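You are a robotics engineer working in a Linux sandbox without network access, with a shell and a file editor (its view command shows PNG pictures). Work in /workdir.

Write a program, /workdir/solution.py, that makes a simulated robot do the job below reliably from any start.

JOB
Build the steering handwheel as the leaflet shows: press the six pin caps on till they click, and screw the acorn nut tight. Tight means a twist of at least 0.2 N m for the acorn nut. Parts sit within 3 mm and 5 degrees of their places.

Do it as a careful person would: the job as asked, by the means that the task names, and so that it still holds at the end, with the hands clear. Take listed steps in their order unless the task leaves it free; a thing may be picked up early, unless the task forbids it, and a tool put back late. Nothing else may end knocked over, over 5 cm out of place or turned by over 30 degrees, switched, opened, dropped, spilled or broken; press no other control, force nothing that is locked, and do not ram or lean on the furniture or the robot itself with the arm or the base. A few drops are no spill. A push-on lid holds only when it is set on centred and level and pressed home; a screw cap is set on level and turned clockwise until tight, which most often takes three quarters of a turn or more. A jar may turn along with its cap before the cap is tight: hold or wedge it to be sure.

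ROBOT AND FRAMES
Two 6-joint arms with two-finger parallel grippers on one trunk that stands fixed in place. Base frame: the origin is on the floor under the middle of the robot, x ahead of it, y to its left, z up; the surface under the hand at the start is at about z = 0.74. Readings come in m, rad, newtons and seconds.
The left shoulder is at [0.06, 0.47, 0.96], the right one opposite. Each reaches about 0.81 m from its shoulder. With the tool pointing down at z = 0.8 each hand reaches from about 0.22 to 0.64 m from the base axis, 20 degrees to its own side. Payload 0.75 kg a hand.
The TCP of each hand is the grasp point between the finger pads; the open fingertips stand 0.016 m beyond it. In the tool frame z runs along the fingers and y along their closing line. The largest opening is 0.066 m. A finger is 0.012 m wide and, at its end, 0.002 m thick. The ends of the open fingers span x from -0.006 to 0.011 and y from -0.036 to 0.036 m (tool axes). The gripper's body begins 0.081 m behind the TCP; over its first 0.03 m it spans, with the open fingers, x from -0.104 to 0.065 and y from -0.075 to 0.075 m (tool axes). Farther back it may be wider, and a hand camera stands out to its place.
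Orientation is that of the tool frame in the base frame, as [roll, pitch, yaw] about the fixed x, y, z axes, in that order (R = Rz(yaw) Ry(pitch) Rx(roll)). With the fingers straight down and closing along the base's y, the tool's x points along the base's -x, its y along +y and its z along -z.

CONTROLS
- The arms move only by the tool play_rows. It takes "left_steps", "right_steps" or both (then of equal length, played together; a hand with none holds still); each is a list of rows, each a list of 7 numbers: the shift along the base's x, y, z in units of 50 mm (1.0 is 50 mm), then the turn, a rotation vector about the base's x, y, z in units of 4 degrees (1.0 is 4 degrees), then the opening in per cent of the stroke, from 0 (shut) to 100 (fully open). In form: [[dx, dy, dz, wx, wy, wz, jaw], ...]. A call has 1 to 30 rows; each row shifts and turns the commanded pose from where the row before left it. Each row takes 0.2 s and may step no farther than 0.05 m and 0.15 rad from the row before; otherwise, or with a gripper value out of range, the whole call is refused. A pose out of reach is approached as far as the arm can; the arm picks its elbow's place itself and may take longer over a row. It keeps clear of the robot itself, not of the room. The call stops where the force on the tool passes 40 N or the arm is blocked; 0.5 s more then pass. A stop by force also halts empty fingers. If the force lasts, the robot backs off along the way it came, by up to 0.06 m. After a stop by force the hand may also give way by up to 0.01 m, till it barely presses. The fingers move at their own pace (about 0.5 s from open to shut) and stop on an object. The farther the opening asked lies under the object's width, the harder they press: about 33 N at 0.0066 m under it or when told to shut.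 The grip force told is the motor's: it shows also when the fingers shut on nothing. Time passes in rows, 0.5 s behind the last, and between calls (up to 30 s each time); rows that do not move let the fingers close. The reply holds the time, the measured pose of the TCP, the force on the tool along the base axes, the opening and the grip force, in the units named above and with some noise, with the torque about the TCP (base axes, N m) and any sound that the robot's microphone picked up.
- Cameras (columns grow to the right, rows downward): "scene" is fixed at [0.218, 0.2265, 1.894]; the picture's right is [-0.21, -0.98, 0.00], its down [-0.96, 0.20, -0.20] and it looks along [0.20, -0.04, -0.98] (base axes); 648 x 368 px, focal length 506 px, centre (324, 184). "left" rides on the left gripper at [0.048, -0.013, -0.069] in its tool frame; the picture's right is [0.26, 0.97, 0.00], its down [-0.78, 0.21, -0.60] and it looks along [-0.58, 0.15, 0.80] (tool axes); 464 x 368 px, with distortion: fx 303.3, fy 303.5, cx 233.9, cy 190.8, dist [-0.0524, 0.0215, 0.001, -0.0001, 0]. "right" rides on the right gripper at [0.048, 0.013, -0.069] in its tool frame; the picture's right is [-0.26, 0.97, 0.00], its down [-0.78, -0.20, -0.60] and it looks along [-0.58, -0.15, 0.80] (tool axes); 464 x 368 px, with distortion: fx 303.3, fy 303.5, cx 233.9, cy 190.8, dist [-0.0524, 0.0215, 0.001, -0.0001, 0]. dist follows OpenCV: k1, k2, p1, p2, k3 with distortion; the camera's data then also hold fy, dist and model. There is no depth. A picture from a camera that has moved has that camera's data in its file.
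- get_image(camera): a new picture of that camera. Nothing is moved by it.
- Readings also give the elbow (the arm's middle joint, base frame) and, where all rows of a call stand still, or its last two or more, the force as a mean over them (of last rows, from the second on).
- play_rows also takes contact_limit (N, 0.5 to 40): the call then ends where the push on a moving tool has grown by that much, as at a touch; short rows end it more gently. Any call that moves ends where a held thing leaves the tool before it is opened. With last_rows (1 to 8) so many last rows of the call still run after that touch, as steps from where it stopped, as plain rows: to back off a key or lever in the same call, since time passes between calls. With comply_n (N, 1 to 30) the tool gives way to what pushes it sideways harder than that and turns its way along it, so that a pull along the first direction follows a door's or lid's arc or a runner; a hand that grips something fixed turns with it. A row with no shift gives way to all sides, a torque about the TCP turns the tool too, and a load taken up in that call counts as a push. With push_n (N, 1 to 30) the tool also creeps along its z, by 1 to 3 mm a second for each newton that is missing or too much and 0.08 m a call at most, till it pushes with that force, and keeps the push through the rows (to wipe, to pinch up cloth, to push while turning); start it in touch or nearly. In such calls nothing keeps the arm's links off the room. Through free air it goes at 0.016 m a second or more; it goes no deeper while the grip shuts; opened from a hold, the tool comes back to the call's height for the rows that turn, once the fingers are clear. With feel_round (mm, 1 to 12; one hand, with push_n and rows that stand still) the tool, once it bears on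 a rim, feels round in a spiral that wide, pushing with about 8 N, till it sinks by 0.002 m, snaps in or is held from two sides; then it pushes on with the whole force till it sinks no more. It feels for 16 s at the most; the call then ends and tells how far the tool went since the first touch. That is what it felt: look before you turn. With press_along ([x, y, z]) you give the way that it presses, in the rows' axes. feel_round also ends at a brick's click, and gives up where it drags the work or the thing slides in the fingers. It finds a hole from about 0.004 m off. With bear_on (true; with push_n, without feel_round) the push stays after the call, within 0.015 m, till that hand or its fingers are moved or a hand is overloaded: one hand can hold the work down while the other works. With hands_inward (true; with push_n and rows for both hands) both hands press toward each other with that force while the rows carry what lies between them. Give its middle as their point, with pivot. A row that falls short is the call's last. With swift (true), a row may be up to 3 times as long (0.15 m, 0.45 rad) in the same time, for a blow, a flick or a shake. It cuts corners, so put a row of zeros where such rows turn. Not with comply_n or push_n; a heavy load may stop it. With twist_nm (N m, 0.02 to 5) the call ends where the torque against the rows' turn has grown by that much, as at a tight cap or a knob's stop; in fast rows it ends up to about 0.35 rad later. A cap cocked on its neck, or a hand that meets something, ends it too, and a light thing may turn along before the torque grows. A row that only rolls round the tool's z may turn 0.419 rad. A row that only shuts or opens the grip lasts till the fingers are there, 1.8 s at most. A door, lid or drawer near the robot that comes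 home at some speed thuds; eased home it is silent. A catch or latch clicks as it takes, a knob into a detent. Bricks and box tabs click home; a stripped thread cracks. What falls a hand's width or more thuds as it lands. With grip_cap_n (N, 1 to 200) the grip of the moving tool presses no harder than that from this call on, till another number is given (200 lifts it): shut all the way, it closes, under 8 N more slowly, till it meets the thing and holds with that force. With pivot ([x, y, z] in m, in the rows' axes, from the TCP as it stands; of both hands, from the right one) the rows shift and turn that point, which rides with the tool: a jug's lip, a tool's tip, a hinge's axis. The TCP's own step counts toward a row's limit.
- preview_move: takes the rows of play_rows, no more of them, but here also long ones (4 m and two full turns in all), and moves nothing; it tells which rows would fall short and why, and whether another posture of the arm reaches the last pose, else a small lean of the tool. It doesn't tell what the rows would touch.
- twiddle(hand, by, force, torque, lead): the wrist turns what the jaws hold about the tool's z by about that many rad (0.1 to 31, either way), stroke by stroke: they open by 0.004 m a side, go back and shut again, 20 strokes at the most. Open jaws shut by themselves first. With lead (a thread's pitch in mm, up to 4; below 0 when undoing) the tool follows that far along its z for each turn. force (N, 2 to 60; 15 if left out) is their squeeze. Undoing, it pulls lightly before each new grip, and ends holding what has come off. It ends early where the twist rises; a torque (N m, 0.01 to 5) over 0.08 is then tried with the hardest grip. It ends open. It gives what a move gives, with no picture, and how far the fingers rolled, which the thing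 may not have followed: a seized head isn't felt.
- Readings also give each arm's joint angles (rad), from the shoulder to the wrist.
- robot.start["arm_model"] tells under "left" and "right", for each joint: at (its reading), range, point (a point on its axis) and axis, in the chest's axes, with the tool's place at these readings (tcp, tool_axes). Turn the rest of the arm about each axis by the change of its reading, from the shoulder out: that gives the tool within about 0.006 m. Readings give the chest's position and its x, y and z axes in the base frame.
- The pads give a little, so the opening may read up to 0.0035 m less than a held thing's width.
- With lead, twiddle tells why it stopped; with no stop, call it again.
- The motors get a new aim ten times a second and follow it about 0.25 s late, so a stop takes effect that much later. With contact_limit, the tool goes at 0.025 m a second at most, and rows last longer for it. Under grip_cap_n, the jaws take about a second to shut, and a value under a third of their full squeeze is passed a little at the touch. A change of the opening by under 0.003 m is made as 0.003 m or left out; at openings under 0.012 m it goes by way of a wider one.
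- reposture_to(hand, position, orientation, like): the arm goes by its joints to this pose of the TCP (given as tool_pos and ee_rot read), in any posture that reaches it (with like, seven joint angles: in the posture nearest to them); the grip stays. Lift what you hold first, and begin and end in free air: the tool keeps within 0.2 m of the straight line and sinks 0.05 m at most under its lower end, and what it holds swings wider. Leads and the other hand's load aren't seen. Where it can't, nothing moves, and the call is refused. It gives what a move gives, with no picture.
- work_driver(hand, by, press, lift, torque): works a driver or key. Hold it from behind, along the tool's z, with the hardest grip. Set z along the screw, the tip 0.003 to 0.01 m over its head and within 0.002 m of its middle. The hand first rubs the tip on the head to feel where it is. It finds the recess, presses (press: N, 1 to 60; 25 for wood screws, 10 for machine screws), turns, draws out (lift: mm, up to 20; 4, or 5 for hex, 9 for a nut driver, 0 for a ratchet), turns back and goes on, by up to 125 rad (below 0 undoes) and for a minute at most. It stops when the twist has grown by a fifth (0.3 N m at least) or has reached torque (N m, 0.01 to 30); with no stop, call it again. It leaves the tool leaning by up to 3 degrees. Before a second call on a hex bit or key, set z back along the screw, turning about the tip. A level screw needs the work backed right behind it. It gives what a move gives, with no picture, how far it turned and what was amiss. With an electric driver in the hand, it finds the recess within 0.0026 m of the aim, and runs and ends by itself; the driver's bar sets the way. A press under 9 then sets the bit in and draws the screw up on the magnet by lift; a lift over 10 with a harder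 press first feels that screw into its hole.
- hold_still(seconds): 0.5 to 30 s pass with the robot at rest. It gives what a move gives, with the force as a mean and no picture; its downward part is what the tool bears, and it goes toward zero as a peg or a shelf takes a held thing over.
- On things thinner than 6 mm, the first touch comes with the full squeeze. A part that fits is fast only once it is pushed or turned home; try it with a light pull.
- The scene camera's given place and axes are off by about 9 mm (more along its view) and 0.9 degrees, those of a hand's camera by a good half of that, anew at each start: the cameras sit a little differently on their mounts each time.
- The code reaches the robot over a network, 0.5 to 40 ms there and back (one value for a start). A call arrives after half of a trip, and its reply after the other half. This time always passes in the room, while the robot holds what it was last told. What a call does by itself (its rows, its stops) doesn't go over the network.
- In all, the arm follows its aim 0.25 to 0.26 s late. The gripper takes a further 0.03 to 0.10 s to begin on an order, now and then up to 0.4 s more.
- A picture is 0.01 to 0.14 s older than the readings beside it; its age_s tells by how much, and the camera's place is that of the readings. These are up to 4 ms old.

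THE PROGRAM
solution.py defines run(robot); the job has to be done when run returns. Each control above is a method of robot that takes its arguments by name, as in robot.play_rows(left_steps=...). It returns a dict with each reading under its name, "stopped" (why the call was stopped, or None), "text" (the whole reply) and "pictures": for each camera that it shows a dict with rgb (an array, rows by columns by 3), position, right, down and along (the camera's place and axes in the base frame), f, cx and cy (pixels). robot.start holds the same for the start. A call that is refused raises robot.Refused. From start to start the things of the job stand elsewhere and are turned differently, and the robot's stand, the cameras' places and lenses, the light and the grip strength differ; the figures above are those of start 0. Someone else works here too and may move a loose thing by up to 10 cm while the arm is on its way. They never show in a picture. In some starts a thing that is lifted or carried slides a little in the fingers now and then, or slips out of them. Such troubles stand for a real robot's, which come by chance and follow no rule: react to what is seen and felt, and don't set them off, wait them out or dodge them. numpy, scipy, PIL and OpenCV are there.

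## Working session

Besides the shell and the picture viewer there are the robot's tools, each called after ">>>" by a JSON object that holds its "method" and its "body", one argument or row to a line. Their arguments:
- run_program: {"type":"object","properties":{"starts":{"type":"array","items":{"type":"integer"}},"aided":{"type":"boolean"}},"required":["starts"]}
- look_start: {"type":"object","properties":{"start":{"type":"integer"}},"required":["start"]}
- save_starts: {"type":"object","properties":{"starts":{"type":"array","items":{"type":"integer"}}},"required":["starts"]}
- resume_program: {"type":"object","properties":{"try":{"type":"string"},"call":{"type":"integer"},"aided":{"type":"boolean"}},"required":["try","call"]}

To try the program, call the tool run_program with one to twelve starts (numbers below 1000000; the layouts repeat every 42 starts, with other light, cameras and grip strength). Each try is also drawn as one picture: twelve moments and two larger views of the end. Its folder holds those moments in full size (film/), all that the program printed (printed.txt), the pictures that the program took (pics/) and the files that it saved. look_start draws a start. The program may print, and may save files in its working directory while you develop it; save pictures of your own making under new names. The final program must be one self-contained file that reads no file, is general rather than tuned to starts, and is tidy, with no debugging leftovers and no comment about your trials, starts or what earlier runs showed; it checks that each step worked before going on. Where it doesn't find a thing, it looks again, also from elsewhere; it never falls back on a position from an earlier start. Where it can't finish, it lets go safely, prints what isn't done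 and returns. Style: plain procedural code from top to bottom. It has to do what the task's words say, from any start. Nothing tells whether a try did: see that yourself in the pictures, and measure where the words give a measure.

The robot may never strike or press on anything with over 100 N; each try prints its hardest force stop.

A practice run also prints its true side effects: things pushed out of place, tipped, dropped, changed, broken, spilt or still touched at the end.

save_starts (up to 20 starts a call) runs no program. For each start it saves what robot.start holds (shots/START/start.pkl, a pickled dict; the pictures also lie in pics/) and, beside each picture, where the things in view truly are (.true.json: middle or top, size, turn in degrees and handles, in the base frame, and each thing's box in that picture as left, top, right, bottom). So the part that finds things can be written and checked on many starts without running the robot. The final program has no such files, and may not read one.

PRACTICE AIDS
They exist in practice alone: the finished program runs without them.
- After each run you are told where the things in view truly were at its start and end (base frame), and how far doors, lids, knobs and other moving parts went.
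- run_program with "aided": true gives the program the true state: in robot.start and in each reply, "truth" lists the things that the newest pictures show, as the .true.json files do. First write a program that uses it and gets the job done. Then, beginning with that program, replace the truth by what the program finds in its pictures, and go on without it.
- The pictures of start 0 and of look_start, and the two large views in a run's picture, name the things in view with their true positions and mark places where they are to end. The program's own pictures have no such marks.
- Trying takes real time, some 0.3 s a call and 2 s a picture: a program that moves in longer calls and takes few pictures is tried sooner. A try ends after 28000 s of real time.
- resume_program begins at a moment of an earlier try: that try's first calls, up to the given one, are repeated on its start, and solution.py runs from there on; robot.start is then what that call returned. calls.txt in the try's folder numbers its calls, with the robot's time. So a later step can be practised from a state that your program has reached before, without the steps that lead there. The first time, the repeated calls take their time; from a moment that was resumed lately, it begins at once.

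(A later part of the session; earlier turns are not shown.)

```bash
cd /workdir/dev/src; cat 00_head.py 10_geometry.py 20_arm.py 30_shapes.py
```

```text
"""Builds the steering handwheel: spokes, face ring, pin caps, hub plate and acorn nut.

The hand cameras find the parts by fitting their outlines. Views of the wheel frame also
calibrate the arms, whose readings are off by some degrees. Poses are 4 x 4 matrices,
lengths are in metres, and the state of the work is kept in the dict `job`.
"""
import cv2
import numpy as np
from scipy.spatial.transform import Rotation

HANDS = ("left", "right")
TABLE = 0.74
DEG = np.pi / 180
SIXTH = np.pi / 3

# The parts. Heights count from a part's underside.
RIM_IN, RIM_OUT, RIM_TOP = 0.0923, 0.125, 0.0256
SLOT_HALF, SLOT_FLOOR = 0.0096, 0.008
PIN_CIRCLE, PIN_RADIUS, PIN_TOP = 0.1088, 0.003, 0.0432
HUB_RADIUS, BOSS_RADIUS, STUD_RADIUS, STUD_TOP = 0.04, 0.016, 0.005, 0.0535
RIB_HALF, RIB_TOP = 0.0046, 0.0064
SPOKE_SIDE, HOLE_RADIUS = 0.0177, 0.0036
SPOKE_FOOT, SPOKE_BLOCK, SPOKE_END = (-0.091, -0.0668), (-0.0195, 0.0195), 0.076
RING_HEIGHT, STRIPES = 0.008, ((0.0952, 0.0978), (0.1197, 0.1224))
REST_HEIGHT, REST_RADIUS = 0.014, 0.128
PLATE_FLANGE, PLATE_HEIGHT, PLATE_HOLE = 0.004, 0.016, 0.0057
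CAP_RADIUS, CAP_WALL, CAP_HEIGHT = 0.0078, 0.0092, 0.0158
NUT_FLAT, NUT_WALL, NUT_DOME, NUT_HEIGHT = 0.013, 0.0142, 0.01235, 0.0265

# The robot.
JOINTS = [0, 1, 3, 4, 5, 6]
STROKE = 0.066
TIP = np.array([0.0036, 0.0, 0.015])
TOOL_LENGTH, WRIST_REACH, FULL_REACH, UPRIGHT_REACH = 0.2, 0.595, 0.604, 0.57
SLACK = np.array([0.1, 0.8, 0.1, 0.12, 0.1, 0.15]) * DEG
STIFFNESS = np.array([43.0, 265.0, 227.0, 10.0, 37.0, 10.0])

# The room: the tool stays beyond NEAREST, and swings round only this side of FRONT, for the
# leaflets' stands may begin at BACK and rise from there with STAND_SLOPE.
NEAREST, FRONT, BACK, STAND_SLOPE, STAND_HEIGHT = 0.22, 0.45, 0.565, 0.22, 0.29


# ---------------------------------------------------------------- geometry

def pose(rotation, position):
    matrix = np.eye(4)
    matrix[:3, :3], matrix[:3, 3] = rotation, position
    return matrix


def inverse(matrix):
    return pose(matrix[:3, :3].T, -matrix[:3, :3].T @ matrix[:3, 3])


def rotation(vector):
    return cv2.Rodrigues(np.array(vector, float))[0]


def rotation_vector(matrix):
    skew = (matrix - matrix.T)[[2, 0, 1], [1, 2, 0]] / 2
    sine = np.linalg.norm(skew)
    return skew * np.arctan2(sine, (np.trace(matrix) - 1) / 2) / max(sine, 1e-15)


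def nearest_rotation(columns):
    left, _, right = np.linalg.svd(np.array(columns, float).T)
    return left @ right


def twist(vector):
    """The pose made of a shift and a rotation vector."""
    return pose(rotation(vector[3:]), vector[:3])


def untwist(matrix):
    return np.r_[matrix[:3, 3], rotation_vector(matrix[:3, :3])]


def level(x=0.0, y=0.0, z=0.0, yaw=0.0):
    return twist([x, y, z, 0, 0, yaw])


def yaw_of(matrix):
    return np.arctan2(matrix[1, 0], matrix[0, 0])


def wrapped(angle, period=2 * np.pi):
    return (angle + period / 2) % period - period / 2


def heading(angle):
    return np.array([np.cos(angle), np.sin(angle)])


def bearing(vector):
    return np.arctan2(vector[1], vector[0])


def placed(matrix, points):
    return points @ matrix[:3, :3].T + matrix[:3, 3]


def gap(goal, start):
    """The shift and turn, in the base's axes, that lead from one pose to another."""
    return np.r_[goal[:3, 3] - start[:3, 3], rotation_vector(goal[:3, :3] @ start[:3, :3].T)]


def displaced(matrix, step):
    return pose(rotation(step[3:]) @ matrix[:3, :3], matrix[:3, 3] + step[:3])


def raised(matrix, height):
    return level(z=height) @ matrix


def pointing(tip, yaw, lean=0.0):
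    """The tool pose with the fingertips at tip and the camera looking toward yaw.

    With lean, the wrist lies back from the tips and the fingers slant toward yaw.
    """
    axes = rotation([0, 0, yaw]) @ rotation([0, -lean, 0]) @ np.diag([-1.0, 1.0, -1.0])
    return pose(axes, np.array(tip) - axes @ TIP)


# ---------------------------------------------------------------- arms

def new_arm(start, hand):
    """The model and state of an arm. Its true joint angles are its readings plus "bias"."""
    model, chest = start["arm_model"][hand], np.array(start["chest position"])
    axes = np.array(model["axis"])[JOINTS]
    points = np.array(model["point"])[JOINTS] + chest
    home = pose(nearest_rotation(model["tool_axes"]), np.array(model["tcp"]) + chest)
    angles = np.array(model["at"])[JOINTS]
    given = inverse(home) @ camera_pose(start["pictures"][hand])
    return {"axes": axes / np.linalg.norm(axes, axis=1)[:, None], "points": points,
            "home": home, "home_angles": angles, "limits": np.array(model["range"])[JOINTS],
            "shoulder": points[1], "angles": angles, "bias": np.zeros(6),
            "given_mount": given, "mount": given, "pictures": 1,
            "command": home, "droop": np.zeros(6), "slack": np.zeros(6),
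            "jaw": STROKE, "width": STROKE, "held": None}


def forward(arm, angles):
    """The tool's pose at these joint angles, and its Jacobian."""
    chain, axes, points = np.eye(4), [], []
    for axis, point, turn in zip(arm["axes"], arm["points"], angles - arm["home_angles"]):
        axes.append(chain[:3, :3] @ axis)
        points.append(placed(chain, point))
        turned = rotation(axis * turn)
        chain = chain @ pose(turned, point - turned @ point)
    tool = chain @ arm["home"]
    return tool, np.vstack([np.cross(axes, tool[:3, 3] - np.array(points)).T, np.array(axes).T])


def joint_angles(arm, goal, seed=None):
    """The joint angles, elbow up, that bring the tool to a pose, drawn back if it is too far."""
    beyond = max(0.0, 1 - FULL_REACH / stretch(arm, goal))
    goal = level(*beyond * (arm["shoulder"] - wrist_of(goal))) @ goal
    if seed is None:
        out = bearing(wrist_of(goal) - arm["shoulder"])
        side = np.sign(arm["axes"][0, 2])
        seed = np.array([side * out, 0.4, 1.2, 0.0, 1.4, side * wrapped(out - bearing(-goal[:2, 0]))])
    angles, weights = seed.copy(), np.array([1, 1, 1, 0.2, 0.2, 0.2])
    for _ in range(30):
        tool, jacobian = forward(arm, angles)
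        error, jacobian = gap(goal, tool) * weights, jacobian * weights[:, None]
        if np.linalg.norm(error) < 1e-5:
            break
        step = np.linalg.solve(jacobian.T @ jacobian + 1e-6 * np.eye(6), jacobian.T @ error)
        angles += step * min(1, 0.4 / np.abs(step).max())
        angles[2] = max(angles[2], 0.22)
    return angles


def wrist_of(tool):
    return tool[:3, 3] - TOOL_LENGTH * tool[:3, 2]


def stretch(arm, tool):
    return np.linalg.norm(wrist_of(tool) - arm["shoulder"])


def reaches(arm, tool):
    if not 0.16 < stretch(arm, tool) < WRIST_REACH:
        return False
    angles = joint_angles(arm, tool)
    read, margin = angles - arm["bias"], 4 * DEG
    within = (read > arm["limits"][:, 0] + margin) & (read < arm["limits"][:, 1] - margin)
    return within.all() and np.linalg.norm(gap(tool, forward(arm, angles)[0])) < 1e-3


def tool_pose(arm):
    """Where the tool truly is."""
    return forward(arm, arm["angles"] + arm["bias"])[0]


def take_readings(job, reply):
    job["reply"] = reply
    for hand in HANDS:
        arm = job[hand]
        roll, pitch, yaw = reply[hand + "_ee_rot"]
        axes = rotation([0, 0, yaw]) @ rotation([0, pitch, 0]) @ rotation([roll, 0, 0])
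        seed = np.array(reply[hand + "_joint angles"])[JOINTS]
        arm["angles"] = joint_angles(arm, pose(axes, reply[hand + "_tool_pos"]), seed)
        arm["width"] = reply[hand + "_width"]


def note_droop(arm):
    """Notes how far the command lies from where the tool has come to rest in free air."""
    arm["droop"] = gap(arm["command"], forward(arm, arm["angles"] + SLACK * arm["slack"])[0])


def play(job, hand, commands, pause=0, **options):
    """Sends commanded poses as rows, then still rows. Returns why it stopped, or None."""
    arm, steps = job[hand], []
    for command in commands:
        step = gap(command, arm["command"])
        count = int(max(np.linalg.norm(step[:3]) / 0.049, np.linalg.norm(step[3:]) / 0.147)) + 1
        steps += [step / count] * count
        arm["command"] = command
    steps += [np.zeros(6)] * pause
    jaw = float(np.clip(100 * arm["jaw"] / STROKE, 0, 100))
    rows = [np.r_[step[:3] / 0.05, step[3:] / (4 * DEG), jaw].tolist() for step in steps]
    for first in range(0, len(rows), 30):
        reply = job["robot"].play_rows(**{hand + "_steps": rows[first:first + 30]}, **options)
        take_readings(job, reply)
        if reply["stopped"]:
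            arm["command"] = forward(arm, arm["angles"])[0]
            arm["droop"], arm["slack"] = np.zeros(6), np.zeros(6)
            return reply["stopped"]
    return None


def move(job, hand, *goals, step=0.03, free=True, force=(0, 0, 0), pause=0):
    """Moves the tool straight to each true pose in turn, taking up the slack of the joints.

    A move that may touch something is not free. With force, the command goes as far
    beyond the goal as the soft joints need to push with it.
    """
    arm = job[hand]
    angles, commands = arm["angles"], []
    for goal in goals:
        first, last = angles, joint_angles(arm, goal) - arm["bias"]
        start, (end, jacobian) = forward(arm, first)[0], forward(arm, last)
        bend = jacobian[:3].T @ np.array(force, float) / STIFFNESS
        length = np.linalg.norm(gap(end, start)[:3] + jacobian[:3] @ bend)
        count = int(max(length / step, np.abs(last - first).max() / 0.12)) + 1
        for share in np.arange(1, count + 1) / count:
            between = first + share * (last - first)
            target = pose(forward(arm, between)[0][:3, :3], start[:3, 3] + share * (end[:3, 3] - start[:3, 3]))
            following = joint_angles(arm, target, between)
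            arm["slack"] = np.clip(arm["slack"] + (following - angles) / (0.04 * DEG), -1, 1)
            angles = following
            commands.append(displaced(forward(arm, angles + SLACK * arm["slack"] + share * bend)[0], arm["droop"]))
    stopped = play(job, hand, commands, pause)
    if free and not stopped:
        note_droop(arm)
    return stopped


def trimmed(arm, goal, drop):
    """The pose, lower than now by drop, that is nearest over a goal by the waist and wrist alone.

    The shoulder and elbow have too much friction for small corrections.
    """
    angles = joint_angles(arm, raised(tool_pose(arm), -drop), arm["angles"] + arm["bias"])
    tool, jacobian = forward(arm, angles)
    weights, light = np.array([1, 1, 0, 0.03, 0.03, 0.1]), [0, 3, 4, 5]
    angles[light] += np.linalg.lstsq(jacobian[:, light] * weights[:, None], gap(goal, tool) * weights, rcond=None)[0]
    return forward(arm, angles)[0]


def descend(job, hand, goal, within=0.0007):
    """Comes down to a pose in free air, correcting on the way and never turning back."""
    arm = job[hand]
    for _ in range(7):
        error = gap(tool_pose(arm), goal)
        if error[2] < 0.0009 and max(np.hypot(*error[:2]), 0.12 * abs(error[5])) < within:
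            break
        drop = 0.0 if error[2] < 0.0009 else max(0.7 * error[2], error[2] - 0.004) if error[2] > 0.002 else error[2]
        stopped = move(job, hand, trimmed(arm, goal, drop), step=0.004)
        if stopped:
            return stopped
    return None


def set_jaw(job, hand, opening, **options):
    job[hand]["jaw"] = opening
    play(job, hand, [], pause=3, **options)
    return job[hand]["width"]


def tip_of(tool):
    return placed(tool, TIP)


def travel(job, hand, goal, height=0.075):
    """Goes to a pose with the fingertips at least this high over the table and well short of the stands."""
    start = tool_pose(job[hand])
    way = np.linalg.norm(gap(goal, start) * [1, 1, 0, 0.1, 0.1, 0.1])
    if way < 0.02:
        return move(job, hand, goal)
    up, over = (raised(tool, max(0.0, TABLE + height - tip_of(tool)[2])) for tool in (start, goal))
    drawn = [level(x=FRONT - tool[0, 3]) @ tool for tool in (up, over) if tool[0, 3] > FRONT and way > 0.08]
    legs = [[up]] * int(up[2, 3] > start[2, 3] + 0.004) + [drawn + [over]] + [[goal]] * int(over[2, 3] > goal[2, 3])
    for leg in legs:
        stopped = move(job, hand, *leg, step=0.035)
        if stopped:
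            return stopped
    return None


def park(job, hand):
    """Takes a hand out of the other's way."""
    tip = job[hand]["shoulder"] * [1, 0.9, 0] + [0.24, 0, TABLE + 0.24]
    if np.linalg.norm(tip_of(tool_pose(job[hand])) - tip) > 0.04:
        travel(job, hand, pointing(tip, 0.0), 0.1)


def other(hand):
    return HANDS[1 - HANDS.index(hand)]


# ---------------------------------------------------------------- shapes of the parts
# An outline is an array of edge points: position, direction, and shade. The shade is 1 or -1
# where it is known that the edge's right or left side, seen from above, is the brighter.

def line(start, end, count):
    start, along = np.array(start, float), np.subtract(end, start)
    points = start + (np.arange(count)[:, None] + 0.5) / count * along
    return np.c_[points, np.tile(along / np.linalg.norm(along), (count, 1)), np.zeros(count)]


def arc(radius, z, count, span=(0, 2 * np.pi), x=0.0, shade=0):
    cos, sin = heading(span[0] + (np.arange(count) + 0.5) / count * (span[1] - span[0]))
    ones = np.ones(count)
    return np.c_[x + radius * cos, radius * sin, z * ones, -sin, cos, 0 * ones, shade * ones]


def placed_edges(matrix, edges):
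    return np.c_[placed(matrix, edges[:, :3]), edges[:, 3:6] @ matrix[:3, :3].T, edges[:, 6]]


def sixfold(edges):
    return np.vstack([placed_edges(level(yaw=k * SIXTH), np.vstack(edges)) for k in range(6)])


def block(ends, count):
    half, edges = SPOKE_SIDE / 2, []
    for z in (0, SPOKE_SIDE):
        edges += [line([ends[0], y, z], [ends[1], y, z], count) for y in (-half, half)]
        edges += [line([x, -half, z], [x, half, z], 6) for x in ends]
    return edges + [line([x, y, 0], [x, y, SPOKE_SIDE], 5) for x in ends for y in (-half, half)]


def turned(profile, eye, count, at=np.eye(4)):
    """The two sides, seen from eye, of a body turned about z. Profile rows are (z, radius)."""
    profile, eye = np.array(profile), placed(inverse(at), eye)
    steps = np.diff(profile, axis=0)
    lengths = np.r_[0, np.cumsum(np.hypot(*steps.T))]
    spots = (np.arange(count) + 0.5) / count * lengths[-1]
    z, radius = (np.interp(spots, lengths, column) for column in profile.T)
    slope = (steps[:, 1] / steps[:, 0])[np.searchsorted(lengths, spots) - 1]
    cosine = (radius - slope * (z - eye[2])) / np.hypot(*eye[:2])
    sides = []
    for sign in (-1, 1):
        cos, sin = heading(bearing(eye) + sign * np.arccos(np.clip(cosine, -1, 1)))
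        points = np.c_[radius * cos, radius * sin, z]
        along = np.cross(np.c_[cos, sin, -slope], points - eye)
        along /= np.linalg.norm(along, axis=1)[:, None]
        sides.append(np.c_[points, along, np.zeros(count)][np.abs(cosine) < 1])
    return placed_edges(at, np.vstack(sides))


def dome(radius, base, top):
    return [(base + (top - base) * np.sin(a), radius * np.cos(a)) for a in np.linspace(0, np.pi / 2, 24)]


def rounded(profile, eye, count):
    """The curved parts of the outline, seen from eye, of a convex body turned about z."""
    z, radius = np.array(profile).T
    sight = ([0, 0, z.mean()] - eye) / np.linalg.norm([0, 0, z.mean()] - eye)
    side = np.r_[heading(bearing(sight) + np.pi / 2), 0]
    normals = heading((np.arange(count) + 0.5) * 2 * np.pi / count).T @ [side, np.cross(sight, side)]
    flat = np.hypot(normals[:, :1], normals[:, 1:2])
    outermost = np.argmax(flat * radius + normals[:, 2:] * z, axis=1)
    points = np.c_[normals[:, :2] / flat * radius[outermost, None], z[outermost]]
    return np.c_[points, np.cross(normals, sight), np.zeros(count)]


def inside_turned(profile, z, radius):
    return radius < np.interp(z, *np.array(profile).T, left=0, right=0) - 0.0003


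def folded(points):
    """Radius, and x, |y| and z within the nearest of six sectors."""
    radius = np.hypot(points[:, 0], points[:, 1])
    x, y = radius * heading(wrapped(bearing(points.T), SIXTH))
    return radius, x, np.abs(y), points[:, 2]


def frame_sector():
    edges = [arc(BOSS_RADIUS, RIM_TOP, 5, (0, SIXTH))]
    for radius, count in ((RIM_IN, 20), (RIM_OUT, 24), (HUB_RADIUS, 7)):
        cut = np.arcsin(SLOT_HALF / radius)
        edges += [arc(radius, RIM_TOP, count, (cut, SIXTH - cut)), arc(radius, SLOT_FLOOR, 4, (-cut, cut))]
    edges += [arc(radius, 0, 14, (0, SIXTH)) for radius in (RIM_IN, RIM_OUT)]
    inner, outer, hub = np.sqrt(np.square([RIM_IN, RIM_OUT, HUB_RADIUS]) - SLOT_HALF ** 2)
    for y in (-SLOT_HALF, SLOT_HALF):
        for z, count in ((RIM_TOP, 10), (SLOT_FLOOR, 5)):
            edges += [line([inner, y, z], [outer, y, z], count), line([BOSS_RADIUS, y, z], [hub, y, z], count - 2)]
        edges += [line([x, y, SLOT_FLOOR], [x, y, RIM_TOP], 5) for x in (inner, outer, hub)]
    return edges + [line([HUB_RADIUS, y, RIB_TOP], [RIM_IN, y, RIB_TOP], 12) for y in (-RIB_HALF, RIB_HALF)]


FRAME_EDGES = sixfold(frame_sector())
RING_EDGES = sixfold([arc(radius, z, 14, (0, SIXTH)) for radius in (RIM_IN + 0.0005, RIM_OUT - 0.0005)
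                      for z in (0, RING_HEIGHT)]
                     + [arc(radius, RING_HEIGHT, 14, (0, SIXTH), shade=shade)
                        for stripe in STRIPES for radius, shade in zip(stripe, (1, -1))]
                     + [arc(HOLE_RADIUS, RING_HEIGHT, 24, x=PIN_CIRCLE)])
SPOKE_EDGES = np.vstack(block(SPOKE_FOOT, 8) + block(SPOKE_BLOCK, 12) + [arc(HOLE_RADIUS, SPOKE_SIDE, 20)])
SPOKE_AXIS = twist([0, 0, SPOKE_SIDE / 2, 0, np.pi / 2, 0])
SPOKE_WAIST = np.array([(-66.8, 7), (-61, 8.4), (-55, 6.8), (-47, 8.5), (-40, 8.1), (-32, 6.5), (-25.5, 8.4),
                        (-19.5, 7.1)]) / 1000
SPOKE_HANDLE = np.array([(19.5, 7.1), (24, 8.4), (27, 6.3), (32, 5.9), (45, 7.8), (58, 8.8), (68, 8.3), (73, 6.2),
                         (76, 1)]) / 1000
PLATE_EDGES = np.vstack([arc(HUB_RADIUS, z, 60) for z in (0, PLATE_FLANGE)]
                        + [arc(BOSS_RADIUS, z, 30) for z in (PLATE_FLANGE, PLATE_HEIGHT)]
                        + [arc(PLATE_HOLE, PLATE_HEIGHT, 20)])
CAP_PROFILE = [(0, CAP_RADIUS)] + dome(CAP_RADIUS, CAP_WALL, CAP_HEIGHT)
NUT_PROFILE = dome(NUT_DOME, NUT_WALL, NUT_HEIGHT)
NUT_EDGE = NUT_FLAT / np.sqrt(3)
NUT_EDGES = sixfold([line([NUT_FLAT, -NUT_EDGE, z], [NUT_FLAT, NUT_EDGE, z], 6) for z in (0, NUT_WALL)]
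                    + [line([NUT_FLAT, NUT_EDGE, 0], [NUT_FLAT, NUT_EDGE, NUT_WALL], 6)])


def post(radius, foot, top, eye, at):
    sides = turned([(foot, radius), (top - 0.002, radius)], eye, 12, at)
    return np.vstack([sides, placed_edges(at, arc(radius - 0.001, top, 10))])


def outline(kind, eye):
    """All edges of a part, in its own frame, for a camera at eye."""
    if kind == "frame":
        pins = [post(PIN_RADIUS, SLOT_FLOOR + 0.004, PIN_TOP, eye, level(*PIN_CIRCLE * heading(k * SIXTH)))
                for k in range(6)]
        return np.vstack([FRAME_EDGES, post(STUD_RADIUS, RIM_TOP + 0.002, STUD_TOP, eye, np.eye(4))] + pins)
    if kind == "spoke":
        return np.vstack([SPOKE_EDGES] + [turned(side, eye, 20, SPOKE_AXIS) for side in (SPOKE_WAIST, SPOKE_HANDLE)])
    if kind == "plate":
        return np.vstack([PLATE_EDGES, turned([(PLATE_FLANGE, BOSS_RADIUS), (PLATE_HEIGHT, BOSS_RADIUS)], eye, 5)])
    if kind == "cap":
        return np.vstack([rounded(CAP_PROFILE, eye, 48), turned(CAP_PROFILE[:2], eye, 6)])
    if kind == "nut":
        return np.vstack([NUT_EDGES, rounded(NUT_PROFILE, eye, 40)])
    return RING_EDGES


def inside(kind, points):
    """Which points, in a part's own frame, lie inside it."""
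    if kind == "spoke":
        x, y, z = points[:, 0], np.abs(points[:, 1]), np.abs(points[:, 2] - SPOKE_SIDE / 2)
        square = ((x > SPOKE_FOOT[0]) & (x < SPOKE_FOOT[1])) | (np.abs(x) < SPOKE_BLOCK[1])
        return np.where(square, np.maximum(y, z) < SPOKE_SIDE / 2,
                        inside_turned(np.vstack([SPOKE_WAIST, SPOKE_HANDLE]), x, np.hypot(y, z)))
    radius, x, y, z = folded(points)
    rim = (radius > RIM_IN) & (radius < RIM_OUT)
    if kind == "frame":
        slotted = (rim | (radius < HUB_RADIUS)) & (z < np.where(y > SLOT_HALF, RIM_TOP, SLOT_FLOOR))
        pins = (np.hypot(x - PIN_CIRCLE, y) < PIN_RADIUS - 0.0002) & (z < PIN_TOP)
        middle = z < np.where(radius < STUD_RADIUS - 0.0002, STUD_TOP, RIM_TOP)
        return slotted | pins | (middle & (radius < BOSS_RADIUS)) | ((radius < RIM_IN) & (y < RIB_HALF) & (z < RIB_TOP))
    if kind == "plate":
        return (radius < HUB_RADIUS) & (z < np.where(radius < BOSS_RADIUS - 0.0002, PLATE_HEIGHT, PLATE_FLANGE))
    if kind == "cap":
        return inside_turned(CAP_PROFILE, z, radius)
    if kind == "nut":
        return np.where(z < NUT_WALL, x < NUT_FLAT, inside_turned(NUT_PROFILE, z, radius))
    return rim & (z < RING_HEIGHT)


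# Half length, half width and height of a box round each part.
BOUNDS = {"frame": (RIM_OUT, RIM_OUT, STUD_TOP), "ring": (RIM_OUT, RIM_OUT, RING_HEIGHT),
          "spoke": (-SPOKE_FOOT[0], SPOKE_SIDE / 2, SPOKE_SIDE), "plate": (HUB_RADIUS, HUB_RADIUS, PLATE_HEIGHT),
          "cap": (CAP_RADIUS, CAP_RADIUS, CAP_HEIGHT), "nut": (2 * NUT_EDGE, 2 * NUT_EDGE, NUT_HEIGHT)}


def within(things, points, shaped=True):
    """Which points of the room lie inside one of these things, or else in the box round one."""
    hit = np.zeros(points.shape[:-1], bool)
    for thing in things:
        local = placed(inverse(thing["pose"]), points)
        near = (np.abs(local) < BOUNDS[thing["kind"]]).all(-1) & (local[..., 2] > 0)
        hit[near] |= inside(thing["kind"], local[near]) if shaped else True
    return hit


def footprint(thing):
    """Discs, as x, y and radius, that cover a thing seen from above."""
    length, radius, height = BOUNDS[thing["kind"]]
    middles = np.array([[0, 0, height / 2]])
    if thing["kind"] == "spoke":
        middles, radius = middles + np.linspace(0.008 - length, SPOKE_END - 0.008, 11)[:, None] * [1, 0, 0], 0.011
    return np.c_[placed(thing["pose"], middles)[:, :2], np.full(len(middles), radius)]


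def distance_to(discs, points):
    """How far points lie outside the nearest of these discs."""
    return (np.linalg.norm(points[..., None, :2] - discs[:, :2], axis=-1) - discs[:, 2]).min(-1)


def apart(discs, others):
    return (distance_to(discs, others) - others[:, 2]).min()


# A finger in the tool frame, y counted from its pad: the blade and the bulge at its root.
FINGER_BLADE = np.array([[8.9, 0, 14.8], [-1.3, 0, 14.2], [8.9, 1.5, 14.8], [-1.3, 1.5, 14.2],
                         [30, 4.5, -50], [22.5, 29, -50], [-24, 6, -50], [-24, 29, -50]]) / 1000
FINGER_ROOT = np.array([[30, 5, -50], [37, 6, -59], [30, 34, -50], [36, 34, -59], [0, 6, -60], [0, 60, -56]]) / 1000
FINGER_EDGES = np.vstack([line([0.0093, 0.0007, 0.0131], [0.0162, 0.0149, -0.02], 20),
                          line([-0.0019, 0.0001, 0.0119], [-0.0167, 0.00425, -0.03], 20),
                          line([0.0074, 0.00017, 0.01476], [-0.0002, -0.00006, 0.01419], 10)])


def both_fingers(points, width):
    """Points of a finger, moved to each of the two fingers at this opening."""
    shifted = points + np.eye(points.shape[1])[1] * width / 2
    return shifted, shifted * [1, -1, 1, 1, -1, 1, 1][:points.shape[1]]
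```

```bash
cd /workdir/dev/src; cat 40_vision.py 50_colour.py 52_room.py
```

```text
# ---------------------------------------------------------------- fitting outlines to pictures

# Turns red, green and blue into brightness and two strengthened colour differences.
VIVID = np.array([[0.3, 1.5, 0], [0.4, -1.5, 1.5], [0.3, 0, -1.5]], np.float32)


def camera_pose(picture):
    return pose(nearest_rotation([picture["right"], picture["down"], picture["along"]]), picture["position"])


def project(view, points):
    """The pixels of points given in the camera's frame."""
    lens = view["lens"]
    return points[..., :2] / np.maximum(points[..., 2:], 0.003) * lens[[0, 1], [0, 1]] + lens[:2, 2]


def look(job, hand):
    """Takes a picture with a hand's camera and returns it as a view."""
    arm, picture = job[hand], job["robot"].get_image(camera=hand)["pictures"][hand]
    lens = np.array([[picture["f"], 0, picture["cx"]], [0, picture.get("fy", picture["f"]), picture["cy"]], [0, 0, 1]])
    rgb = cv2.undistort(picture["rgb"], lens, np.array(picture.get("dist", np.zeros(5)), float))
    # Both readings are a little noisy; their mean tells where the robot takes the camera to sit.
    arm["pictures"] += 1
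    given = inverse(forward(arm, arm["angles"])[0]) @ camera_pose(picture)
    arm["given_mount"] = displaced(arm["given_mount"], gap(given, arm["given_mount"]) / arm["pictures"])
    angles = joint_angles(arm, camera_pose(picture) @ inverse(arm["given_mount"]), arm["angles"])
    view = {"hand": hand, "lens": lens, "angles": (angles + arm["angles"]) / 2, "width": arm["width"],
            "image": cv2.GaussianBlur(rgb.astype(np.float32), (0, 0), 0.7)}
    return located(job, view)


def located(job, view):
    """Gives a view its camera's pose and the mask of what the fingers leave open."""
    arm = job[view["hand"]]
    view["tool"] = forward(arm, view["angles"] + arm["bias"])[0]
    view["pose"] = view["tool"] @ arm["mount"]
    hidden = np.zeros(view["image"].shape[:2], np.uint8)
    for corners in both_fingers(FINGER_BLADE, view["width"]) + both_fingers(FINGER_ROOT, view["width"]):
        pixels = project(view, placed(inverse(arm["mount"]), corners))
        cv2.fillConvexPoly(hidden, cv2.convexHull(np.round(pixels).astype(np.int32)), 1)
    hidden[[0, -1]], hidden[:, [0, -1]] = 1, 1
    view["open"] = 1 - cv2.dilate(hidden, np.ones((7, 7)))
    return view


def sample(image, pixels, mode=cv2.INTER_LINEAR):
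    """The image at a two-dimensional array of pixels; zero outside it."""
    pixels = np.clip(pixels, -10, 2000).astype(np.float32)
    return cv2.remap(image, pixels[..., 0], pixels[..., 1], mode)


def in_sight(view, points, things):
    """Which points of the room the view shows, not hidden by the fingers or these things."""
    seen = placed(inverse(view["pose"]), points)
    shown = (seen[:, 2] > 0.02) & (sample(view["open"], project(view, seen)[None], cv2.INTER_NEAREST)[0] > 0)
    rays = view["pose"][:3, 3] - points[shown]
    steps = np.r_[np.arange(0.001, 0.012, 0.001), np.arange(0.012, 0.11, 0.0025)]
    trail = points[shown, None] + steps[:, None] * (rays / np.linalg.norm(rays, axis=1)[:, None])[:, None]
    shown[shown] = ~within(things, trail).any(1)
    return shown


def visible_edges(view, group, others=()):
    """The edges that the view shows of a group of things, in the frame of its first."""
    eye = view["pose"][:3, 3]
    edges = np.vstack([placed_edges(thing["pose"], outline(thing["kind"], placed(inverse(thing["pose"]), eye)))
                       for thing in group])
    edges = edges[in_sight(view, edges[:, :3], list(group) + list(others))]
    return placed_edges(inverse(group[0]["pose"]), edges)


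def edge_pixels(view, seen, edges):
    """The pixels of edge points and the normals there, for a pose in the camera's frame."""
    pixels = project(view, placed(seen, edges[:, :3]))
    along = project(view, placed(seen, edges[:, :3] + 1e-4 * edges[:, 3:6])) - pixels
    return pixels, np.c_[-along[:, 1], along[:, 0]] / (np.linalg.norm(along, axis=1)[:, None] + 1e-12)


def find_edges(view, pixels, normals, shades, reach):
    """How far along each normal the likeliest edge lies, and its contrast."""
    offsets = np.arange(-reach - 1, reach + 1.01, 0.5)
    across = pixels[:, None] + offsets[:, None] * normals[:, None]
    sideways = 1.5 * np.c_[-normals[:, 1], normals[:, 0]][:, None]
    profile = sum(sample(view["image"], across + k * sideways) for k in (-1, 0, 1)) / 3
    change = profile[:, 2:] - profile[:, :-2]
    contrast = np.linalg.norm(change, axis=2)
    peaks = (contrast[:, 1:-1] >= contrast[:, :-2]) & (contrast[:, 1:-1] > contrast[:, 2:])
    peaks &= change[:, 1:-1, 1] * shades[:, None] >= 0
    peaks &= sample(view["open"], across[:, 2:-2], cv2.INTER_NEAREST) > 0
    score = peaks * np.sqrt(contrast[:, 1:-1]) * np.exp(-(offsets[2:-2] / reach) ** 2)
    rows, best = np.arange(len(pixels)), score.argmax(1) + 1
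    before, peak, after = (contrast[rows, best + k] for k in (-1, 0, 1))
    offset = offsets[best + 1] + 0.25 * (before - after) / np.minimum(before - 2 * peak + after, -1e-6)
    return offset, np.where(score.max(1) > 0, peak, 0)


def refine(view, seen, edges, spread, step, reaches):
    """Moves edges onto the picture's, from a step off the expected pose and held to it by spread."""
    for reach in reaches:
        pixels, normals = edge_pixels(view, seen @ twist(step), edges)
        offset, contrast = find_edges(view, pixels, normals, edges[:, 6], reach)
        wanted = (pixels * normals).sum(1) + offset
        for _ in range(3):
            current = seen @ twist(step)
            points = placed(current, edges[:, :3])
            error = (project(view, points) * normals).sum(1) - wanted
            pull = normals * view["lens"][0, 0] / points[:, 2:]
            pull = np.c_[pull, -(pull * points[:, :2]).sum(1) / points[:, 2]] @ current[:3, :3]
            jacobian = np.c_[pull, np.cross(edges[:, :3], pull)]
            weight = np.clip(contrast / 15 - 0.2, 0, 1) / (1 + (error / (0.25 * reach)) ** 2) ** 2
            weight /= (0.35 * reach) ** 2
            information = jacobian.T @ (jacobian * weight[:, None])
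            step = step - np.linalg.solve(information + np.diag(spread ** -2),
                                          jacobian.T @ (weight * error) + step / spread ** 2)
    return step, information, (np.abs(error) < 0.8) & (contrast > 4)


def edge_directions(view, blur):
    """The way that the picture's edges run, as doubled angles, about as long for faint as for strong ones."""
    if blur not in view:
        soft = cv2.GaussianBlur(view["image"], (0, 0), blur) @ VIVID
        right, down = (cv2.Sobel(soft, cv2.CV_32F, *order) for order in ((1, 0), (0, 1)))
        doubled = np.dstack([(right ** 2 - down ** 2).sum(2), 2 * (right * down).sum(2)])
        strength = np.linalg.norm(doubled, axis=2, keepdims=True)
        view[blur] = doubled / (strength + 30) ** 0.85 * view["open"][..., None]
    return view[blur]


def likely_steps(view, seen, edges, spread, count):
    """A few unlike steps off the expected pose that lay the edges along edges of the picture."""
    edges, chance = edges[::len(edges) // 120 + 1], np.random.default_rng(0)
    steps = np.zeros((1, 6))
    for scale, blur in ((1.1, 2.0), (0.25, 1.0)):
        steps = np.vstack([steps, np.resize(steps, (1200, 6)) + chance.normal(size=(1200, 6)) * spread * scale])
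        turns = Rotation.from_rotvec(steps[:, 3:]).as_matrix().transpose(0, 2, 1)
        pixels, ahead = (project(view, placed(seen, points @ turns + steps[:, None, :3]))
                         for points in (edges[:, :3], edges[:, :3] + 1e-4 * edges[:, 3:6]))
        doubled = heading(2 * bearing((ahead - pixels).T)).T
        score = -(sample(edge_directions(view, blur), pixels) * doubled).sum(2).mean(1)
        best = []
        for _ in range(count):
            best.append(score.argmax())
            score[np.linalg.norm(pixels - pixels[best[-1]], axis=2).mean(1) < 3] = -np.inf
        steps = steps[best]
    return list(steps)


def fit_edges(view, expected, edges, spread):
    """Fits edges, given in the frame of an expected pose, which may be off by spread along its axes.

    Returns the pose, what the picture tells of it, and the number and share of matched points.
    """
    if len(edges) < 12:
        return {"pose": expected, "information": np.zeros((6, 6)), "matched": 0, "share": 0.0}
    seen, spread = inverse(view["pose"]) @ expected, np.maximum(spread, 1e-6)
    starts = [np.zeros(6)] + likely_steps(view, seen, edges, spread, 4)
    schedules = [(5, 4, 3, 2, 2)] + [(12, 10, 8, 6, 5, 4, 3, 2, 2)] * int(spread.max() > 0.02)
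    results = [refine(view, seen, edges, spread, step, reaches) for step in starts for reaches in schedules]
    step, information, matched = max(results, key=lambda r: r[2].sum() - 0.5 * np.sum((r[0] / spread) ** 2))
    return {"pose": expected @ twist(step), "information": information,
            "matched": int(matched.sum()), "share": float(matched.mean())}


def fit(view, group, spread, others=()):
    """Fits a rigid group of things, then again with the edges that show at the pose found."""
    expected, spread = group[0]["pose"], np.array(spread, float)
    rough = fit_edges(view, expected, visible_edges(view, group, others), spread)
    shift = rough["pose"] @ inverse(expected)
    edges = visible_edges(view, [{**thing, "pose": shift @ thing["pose"]} for thing in group], others)
    if min(len(edges), rough["matched"]) < 12:
        return {**rough, "matched": 0, "share": 0.0}
    step, information, matched = refine(view, inverse(view["pose"]) @ expected, edges, np.maximum(spread, 1e-6),
                                        untwist(inverse(expected) @ rough["pose"]), (4, 3, 2, 2))
    return {"pose": expected @ twist(step), "information": information,
            "matched": int(matched.sum()), "share": float(matched.mean())}


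# ---------------------------------------------------------------- the table seen from above

CELL = 0.002


def grid(low, high, cell):
    return np.stack(np.meshgrid(*(np.arange(a, b, cell) for a, b in zip(low, high)), indexing="ij"), -1)


def patch(view):
    """The cells of the table round the middle of a view."""
    ray = view["pose"][:3, :3] @ [0, -0.2, 1]
    middle = view["pose"][:2, 3] + ray[:2] * (view["pose"][2, 3] - TABLE) / max(-ray[2], 0.5)
    return middle + grid((-0.3, -0.3), (0.3, 0.3), CELL)


def tints(view):
    """How coloured, how brassy and how bright each pixel is, next to the grey mat."""
    if "tints" not in view:
        logs = np.log(view["image"] + 4)
        red, yellow, light = logs[..., 0] - logs[..., 1], logs[..., 1] - logs[..., 2], logs[..., 1]
        mat = (view["open"] > 0) & (light > np.percentile(light[view["open"] > 0], 40))
        mat &= red + yellow < np.percentile((red + yellow)[mat], 60)
        red, yellow, light = (plane - np.median(plane[mat]) for plane in (red, yellow, light))
        view["tints"] = np.dstack([np.clip((red + yellow - 0.15) / 0.2, 0, 1),
                                   np.clip((yellow - 1.6 * red - 0.05) / 0.15, 0, 1) * (red + yellow > 0.25),
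                                   light]).astype(np.float32)
    return view["tints"]


def from_above(view, cells, height):
    """The view's tints laid on cells at a height over the table, and which of them it shows."""
    seen = placed(inverse(view["pose"]), np.dstack([cells, np.full(cells.shape[:2], TABLE + height)]))
    pixels = project(view, seen)
    steep = view["pose"][2, 3] - TABLE - height > 0.45 * np.linalg.norm(seen, axis=2)
    shown = sample(view["open"], pixels, cv2.INTER_NEAREST) * (steep & (seen[..., 2] > 0.02))
    return sample(tints(view), pixels), shown.astype(np.float32)


def band(inner, outer):
    """A ring of cells."""
    size = int(outer / CELL) + 1
    radius = CELL * np.hypot(*np.mgrid[-size:size + 1, -size:size + 1])
    return ((radius >= inner) & (radius <= outer)).astype(np.float32)


def mean_over(plane, shown, stencil, least=0.5):
    """The mean under a stencil at each cell; NaN where too little of it is shown."""
    cover = cv2.filter2D(shown, -1, stencil, borderType=cv2.BORDER_CONSTANT)
    total = cv2.filter2D(plane * shown, -1, stencil, borderType=cv2.BORDER_CONSTANT)
    return np.where(cover > least * stencil.sum(), total / np.maximum(cover, 1e-6), np.nan)


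def peaks(score, cells, least, spacing):
    """The indices, best first, at which a score peaks above least."""
    score, found = np.nan_to_num(score, nan=-1.0), []
    while score.max() > least and len(found) < 8:
        found.append(np.unravel_index(score.argmax(), score.shape))
        score[np.linalg.norm(cells - cells[found[-1]], axis=2) < spacing] = -1
    return found


def rim_score(planes, shown):
    """How much each cell looks like the middle of a wooden rim."""
    coloured = planes[..., 0]
    return (mean_over(coloured, shown, band(RIM_IN + 0.005, RIM_OUT - 0.005), 0.35)
            - mean_over(coloured, shown, band(RIM_OUT + 0.006, RIM_OUT + 0.02), 0.25) / 2
            - mean_over(coloured, shown, band(0.05, RIM_IN - 0.008), 0.35) / 2)


def spot_frame(view):
    """The rough pose of the wheel frame, by its rim, brass hub and ribs; None if not in view."""
    cells = patch(view)
    planes, shown = from_above(view, cells, 0.018)
    hub = mean_over(planes[..., 1], shown, band(0, HUB_RADIUS - 0.005))
    found = peaks(rim_score(planes, shown) + np.minimum(hub, 0.6), cells, 0.8, 1.0)
    if not found:
        return None
    planes, shown = from_above(view, cells, RIB_TOP)
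    offsets = cells - cells[found[0]]
    ribs = (planes[..., 0] + planes[..., 1]) * shown * (np.abs(np.linalg.norm(offsets, axis=2) - 0.066) < 0.014)
    return level(*cells[found[0]], TABLE, np.angle(np.sum(ribs * np.exp(6j * bearing(offsets.T).T))) / 6)


# ---------------------------------------------------------------- room for the gripper

# Points of the gripper's body, of its mount, camera and wrist, in the tool frame.
GRIPPER = np.array([(x, y, -81) for x in (-30, 0, 32, 65) for y in range(-75, 76, 25)]
                   + [(x, y, z) for x, z in ((-55, -81), (-80, -81), (-104, -81), (-135, -120), (35, -60), (62, -60),
                                             (-40, -200), (40, -200)) for y in (-30, 0, 30)]) / 1000
# Points of a finger's blade, y counted from its pad.
BLADE = np.array([(3.6 + side * (5.5 + 0.33 * back), thick * (1.5 + 0.43 * back), 15 - back)
                  for back in (0, 5, 10, 17, 25, 35, 45, 55) for side in (-1, -0.5, 0, 0.5, 1) for thick in (0, 1)]) / 1000
MARGIN = np.array([(0, 0, -1), (1, 0, -1), (-1, 0, -1), (0, 1, -1), (0, -1, -1)])
ACROSS = np.arange(-0.9, 0.9, 0.01)


def intrusion(job, points):
    """How far points reach into the room where the leaflets' stands may be."""
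    heights = points[:, 2] - TABLE
    depths = points[:, 0] - np.interp(points[:, 1], ACROSS, job["back"]) - STAND_SLOPE * heights
    return np.max(depths[heights < STAND_HEIGHT], initial=0.0)


def gripper_points(tool, opening):
    return placed(tool, np.vstack(both_fingers(BLADE, opening))), placed(tool, GRIPPER)


def allowed(job, hand, tool):
    """Whether the arm reaches a pose in the open, clear of the robot and the stands."""
    return (min(tool[0, 3], wrist_of(tool)[0]) > NEAREST and reaches(job[hand], tool)
            and intrusion(job, np.vstack(gripper_points(tool, STROKE))) == 0)


def awkwardness(job, hand, tool, opening, things):
    """A cost for a pose near these things: infinite if out of reach, high if it may touch something."""
    arm = job[hand]
    if min(tool[0, 3], wrist_of(tool)[0]) < NEAREST or not reaches(arm, tool):
        return np.inf
    fingers, body = gripper_points(tool, opening)
    things = [thing for thing in things if distance_to(footprint(thing), tool[:2, 3]) < 0.17]
    if body[:, 2].min() < TABLE + 0.012 or within(things, body[:, None] + 0.007 * MARGIN, False).any():
        return np.inf
    touches = [within(things, fingers[:, None] + margin * MARGIN).any() for margin in (0.001, 0.003, 0.006)]
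    return (np.dot(touches, (3.0, 0.5, 0.1)) + 25 * intrusion(job, np.vstack([fingers, body]))
            + 20 * max(0.0, stretch(arm, tool) - 0.56) + 0.03 * abs(joint_angles(arm, tool)[5]))


def distance_from(job, hand, points):
    return np.linalg.norm(np.asarray(points)[..., :2] - job[hand]["shoulder"][:2], axis=-1)


def nearer_hand(job, point):
    return min(HANDS, key=lambda hand: distance_from(job, hand, point))


def viewpoint(target, distance, yaw, lean=0.0, roll=0.0):
    """The tool pose from which the camera shows a point between the open fingertips."""
    axes = pointing(np.zeros(3), yaw, lean)[:3, :3] @ rotation([roll, 0, 0])
    return pose(axes, np.array(target) - axes @ ([0.048, 0, -0.069] + distance * np.array([-0.5, 0, 0.866])))


def look_at(job, hand, spot, distance, side=0):
    """Looks at a spot of the table as steeply as the arm can, from about a side. None if it cannot."""
    arm = job[hand]
    outward = bearing(spot[:2] - arm["shoulder"][:2])
    options = [(lean + 0.2 * abs(turn - side) + 1500 * extra, lean, turn, extra) for lean in range(-10, 36, 10)
               for turn in range(-135, 136, 45) for extra in (0, 0.04, 0.08, 0.14)]
    for _, lean, turn, extra in sorted(options):
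        tool = viewpoint(np.r_[spot[:2], TABLE + 0.01], distance + extra, outward + turn * DEG, lean * DEG)
        if tip_of(tool)[2] > TABLE + 0.075 and allowed(job, hand, tool):
            arm["jaw"] = STROKE
            travel(job, hand, tool, 0.085)
            return look(job, hand)
    return None
```

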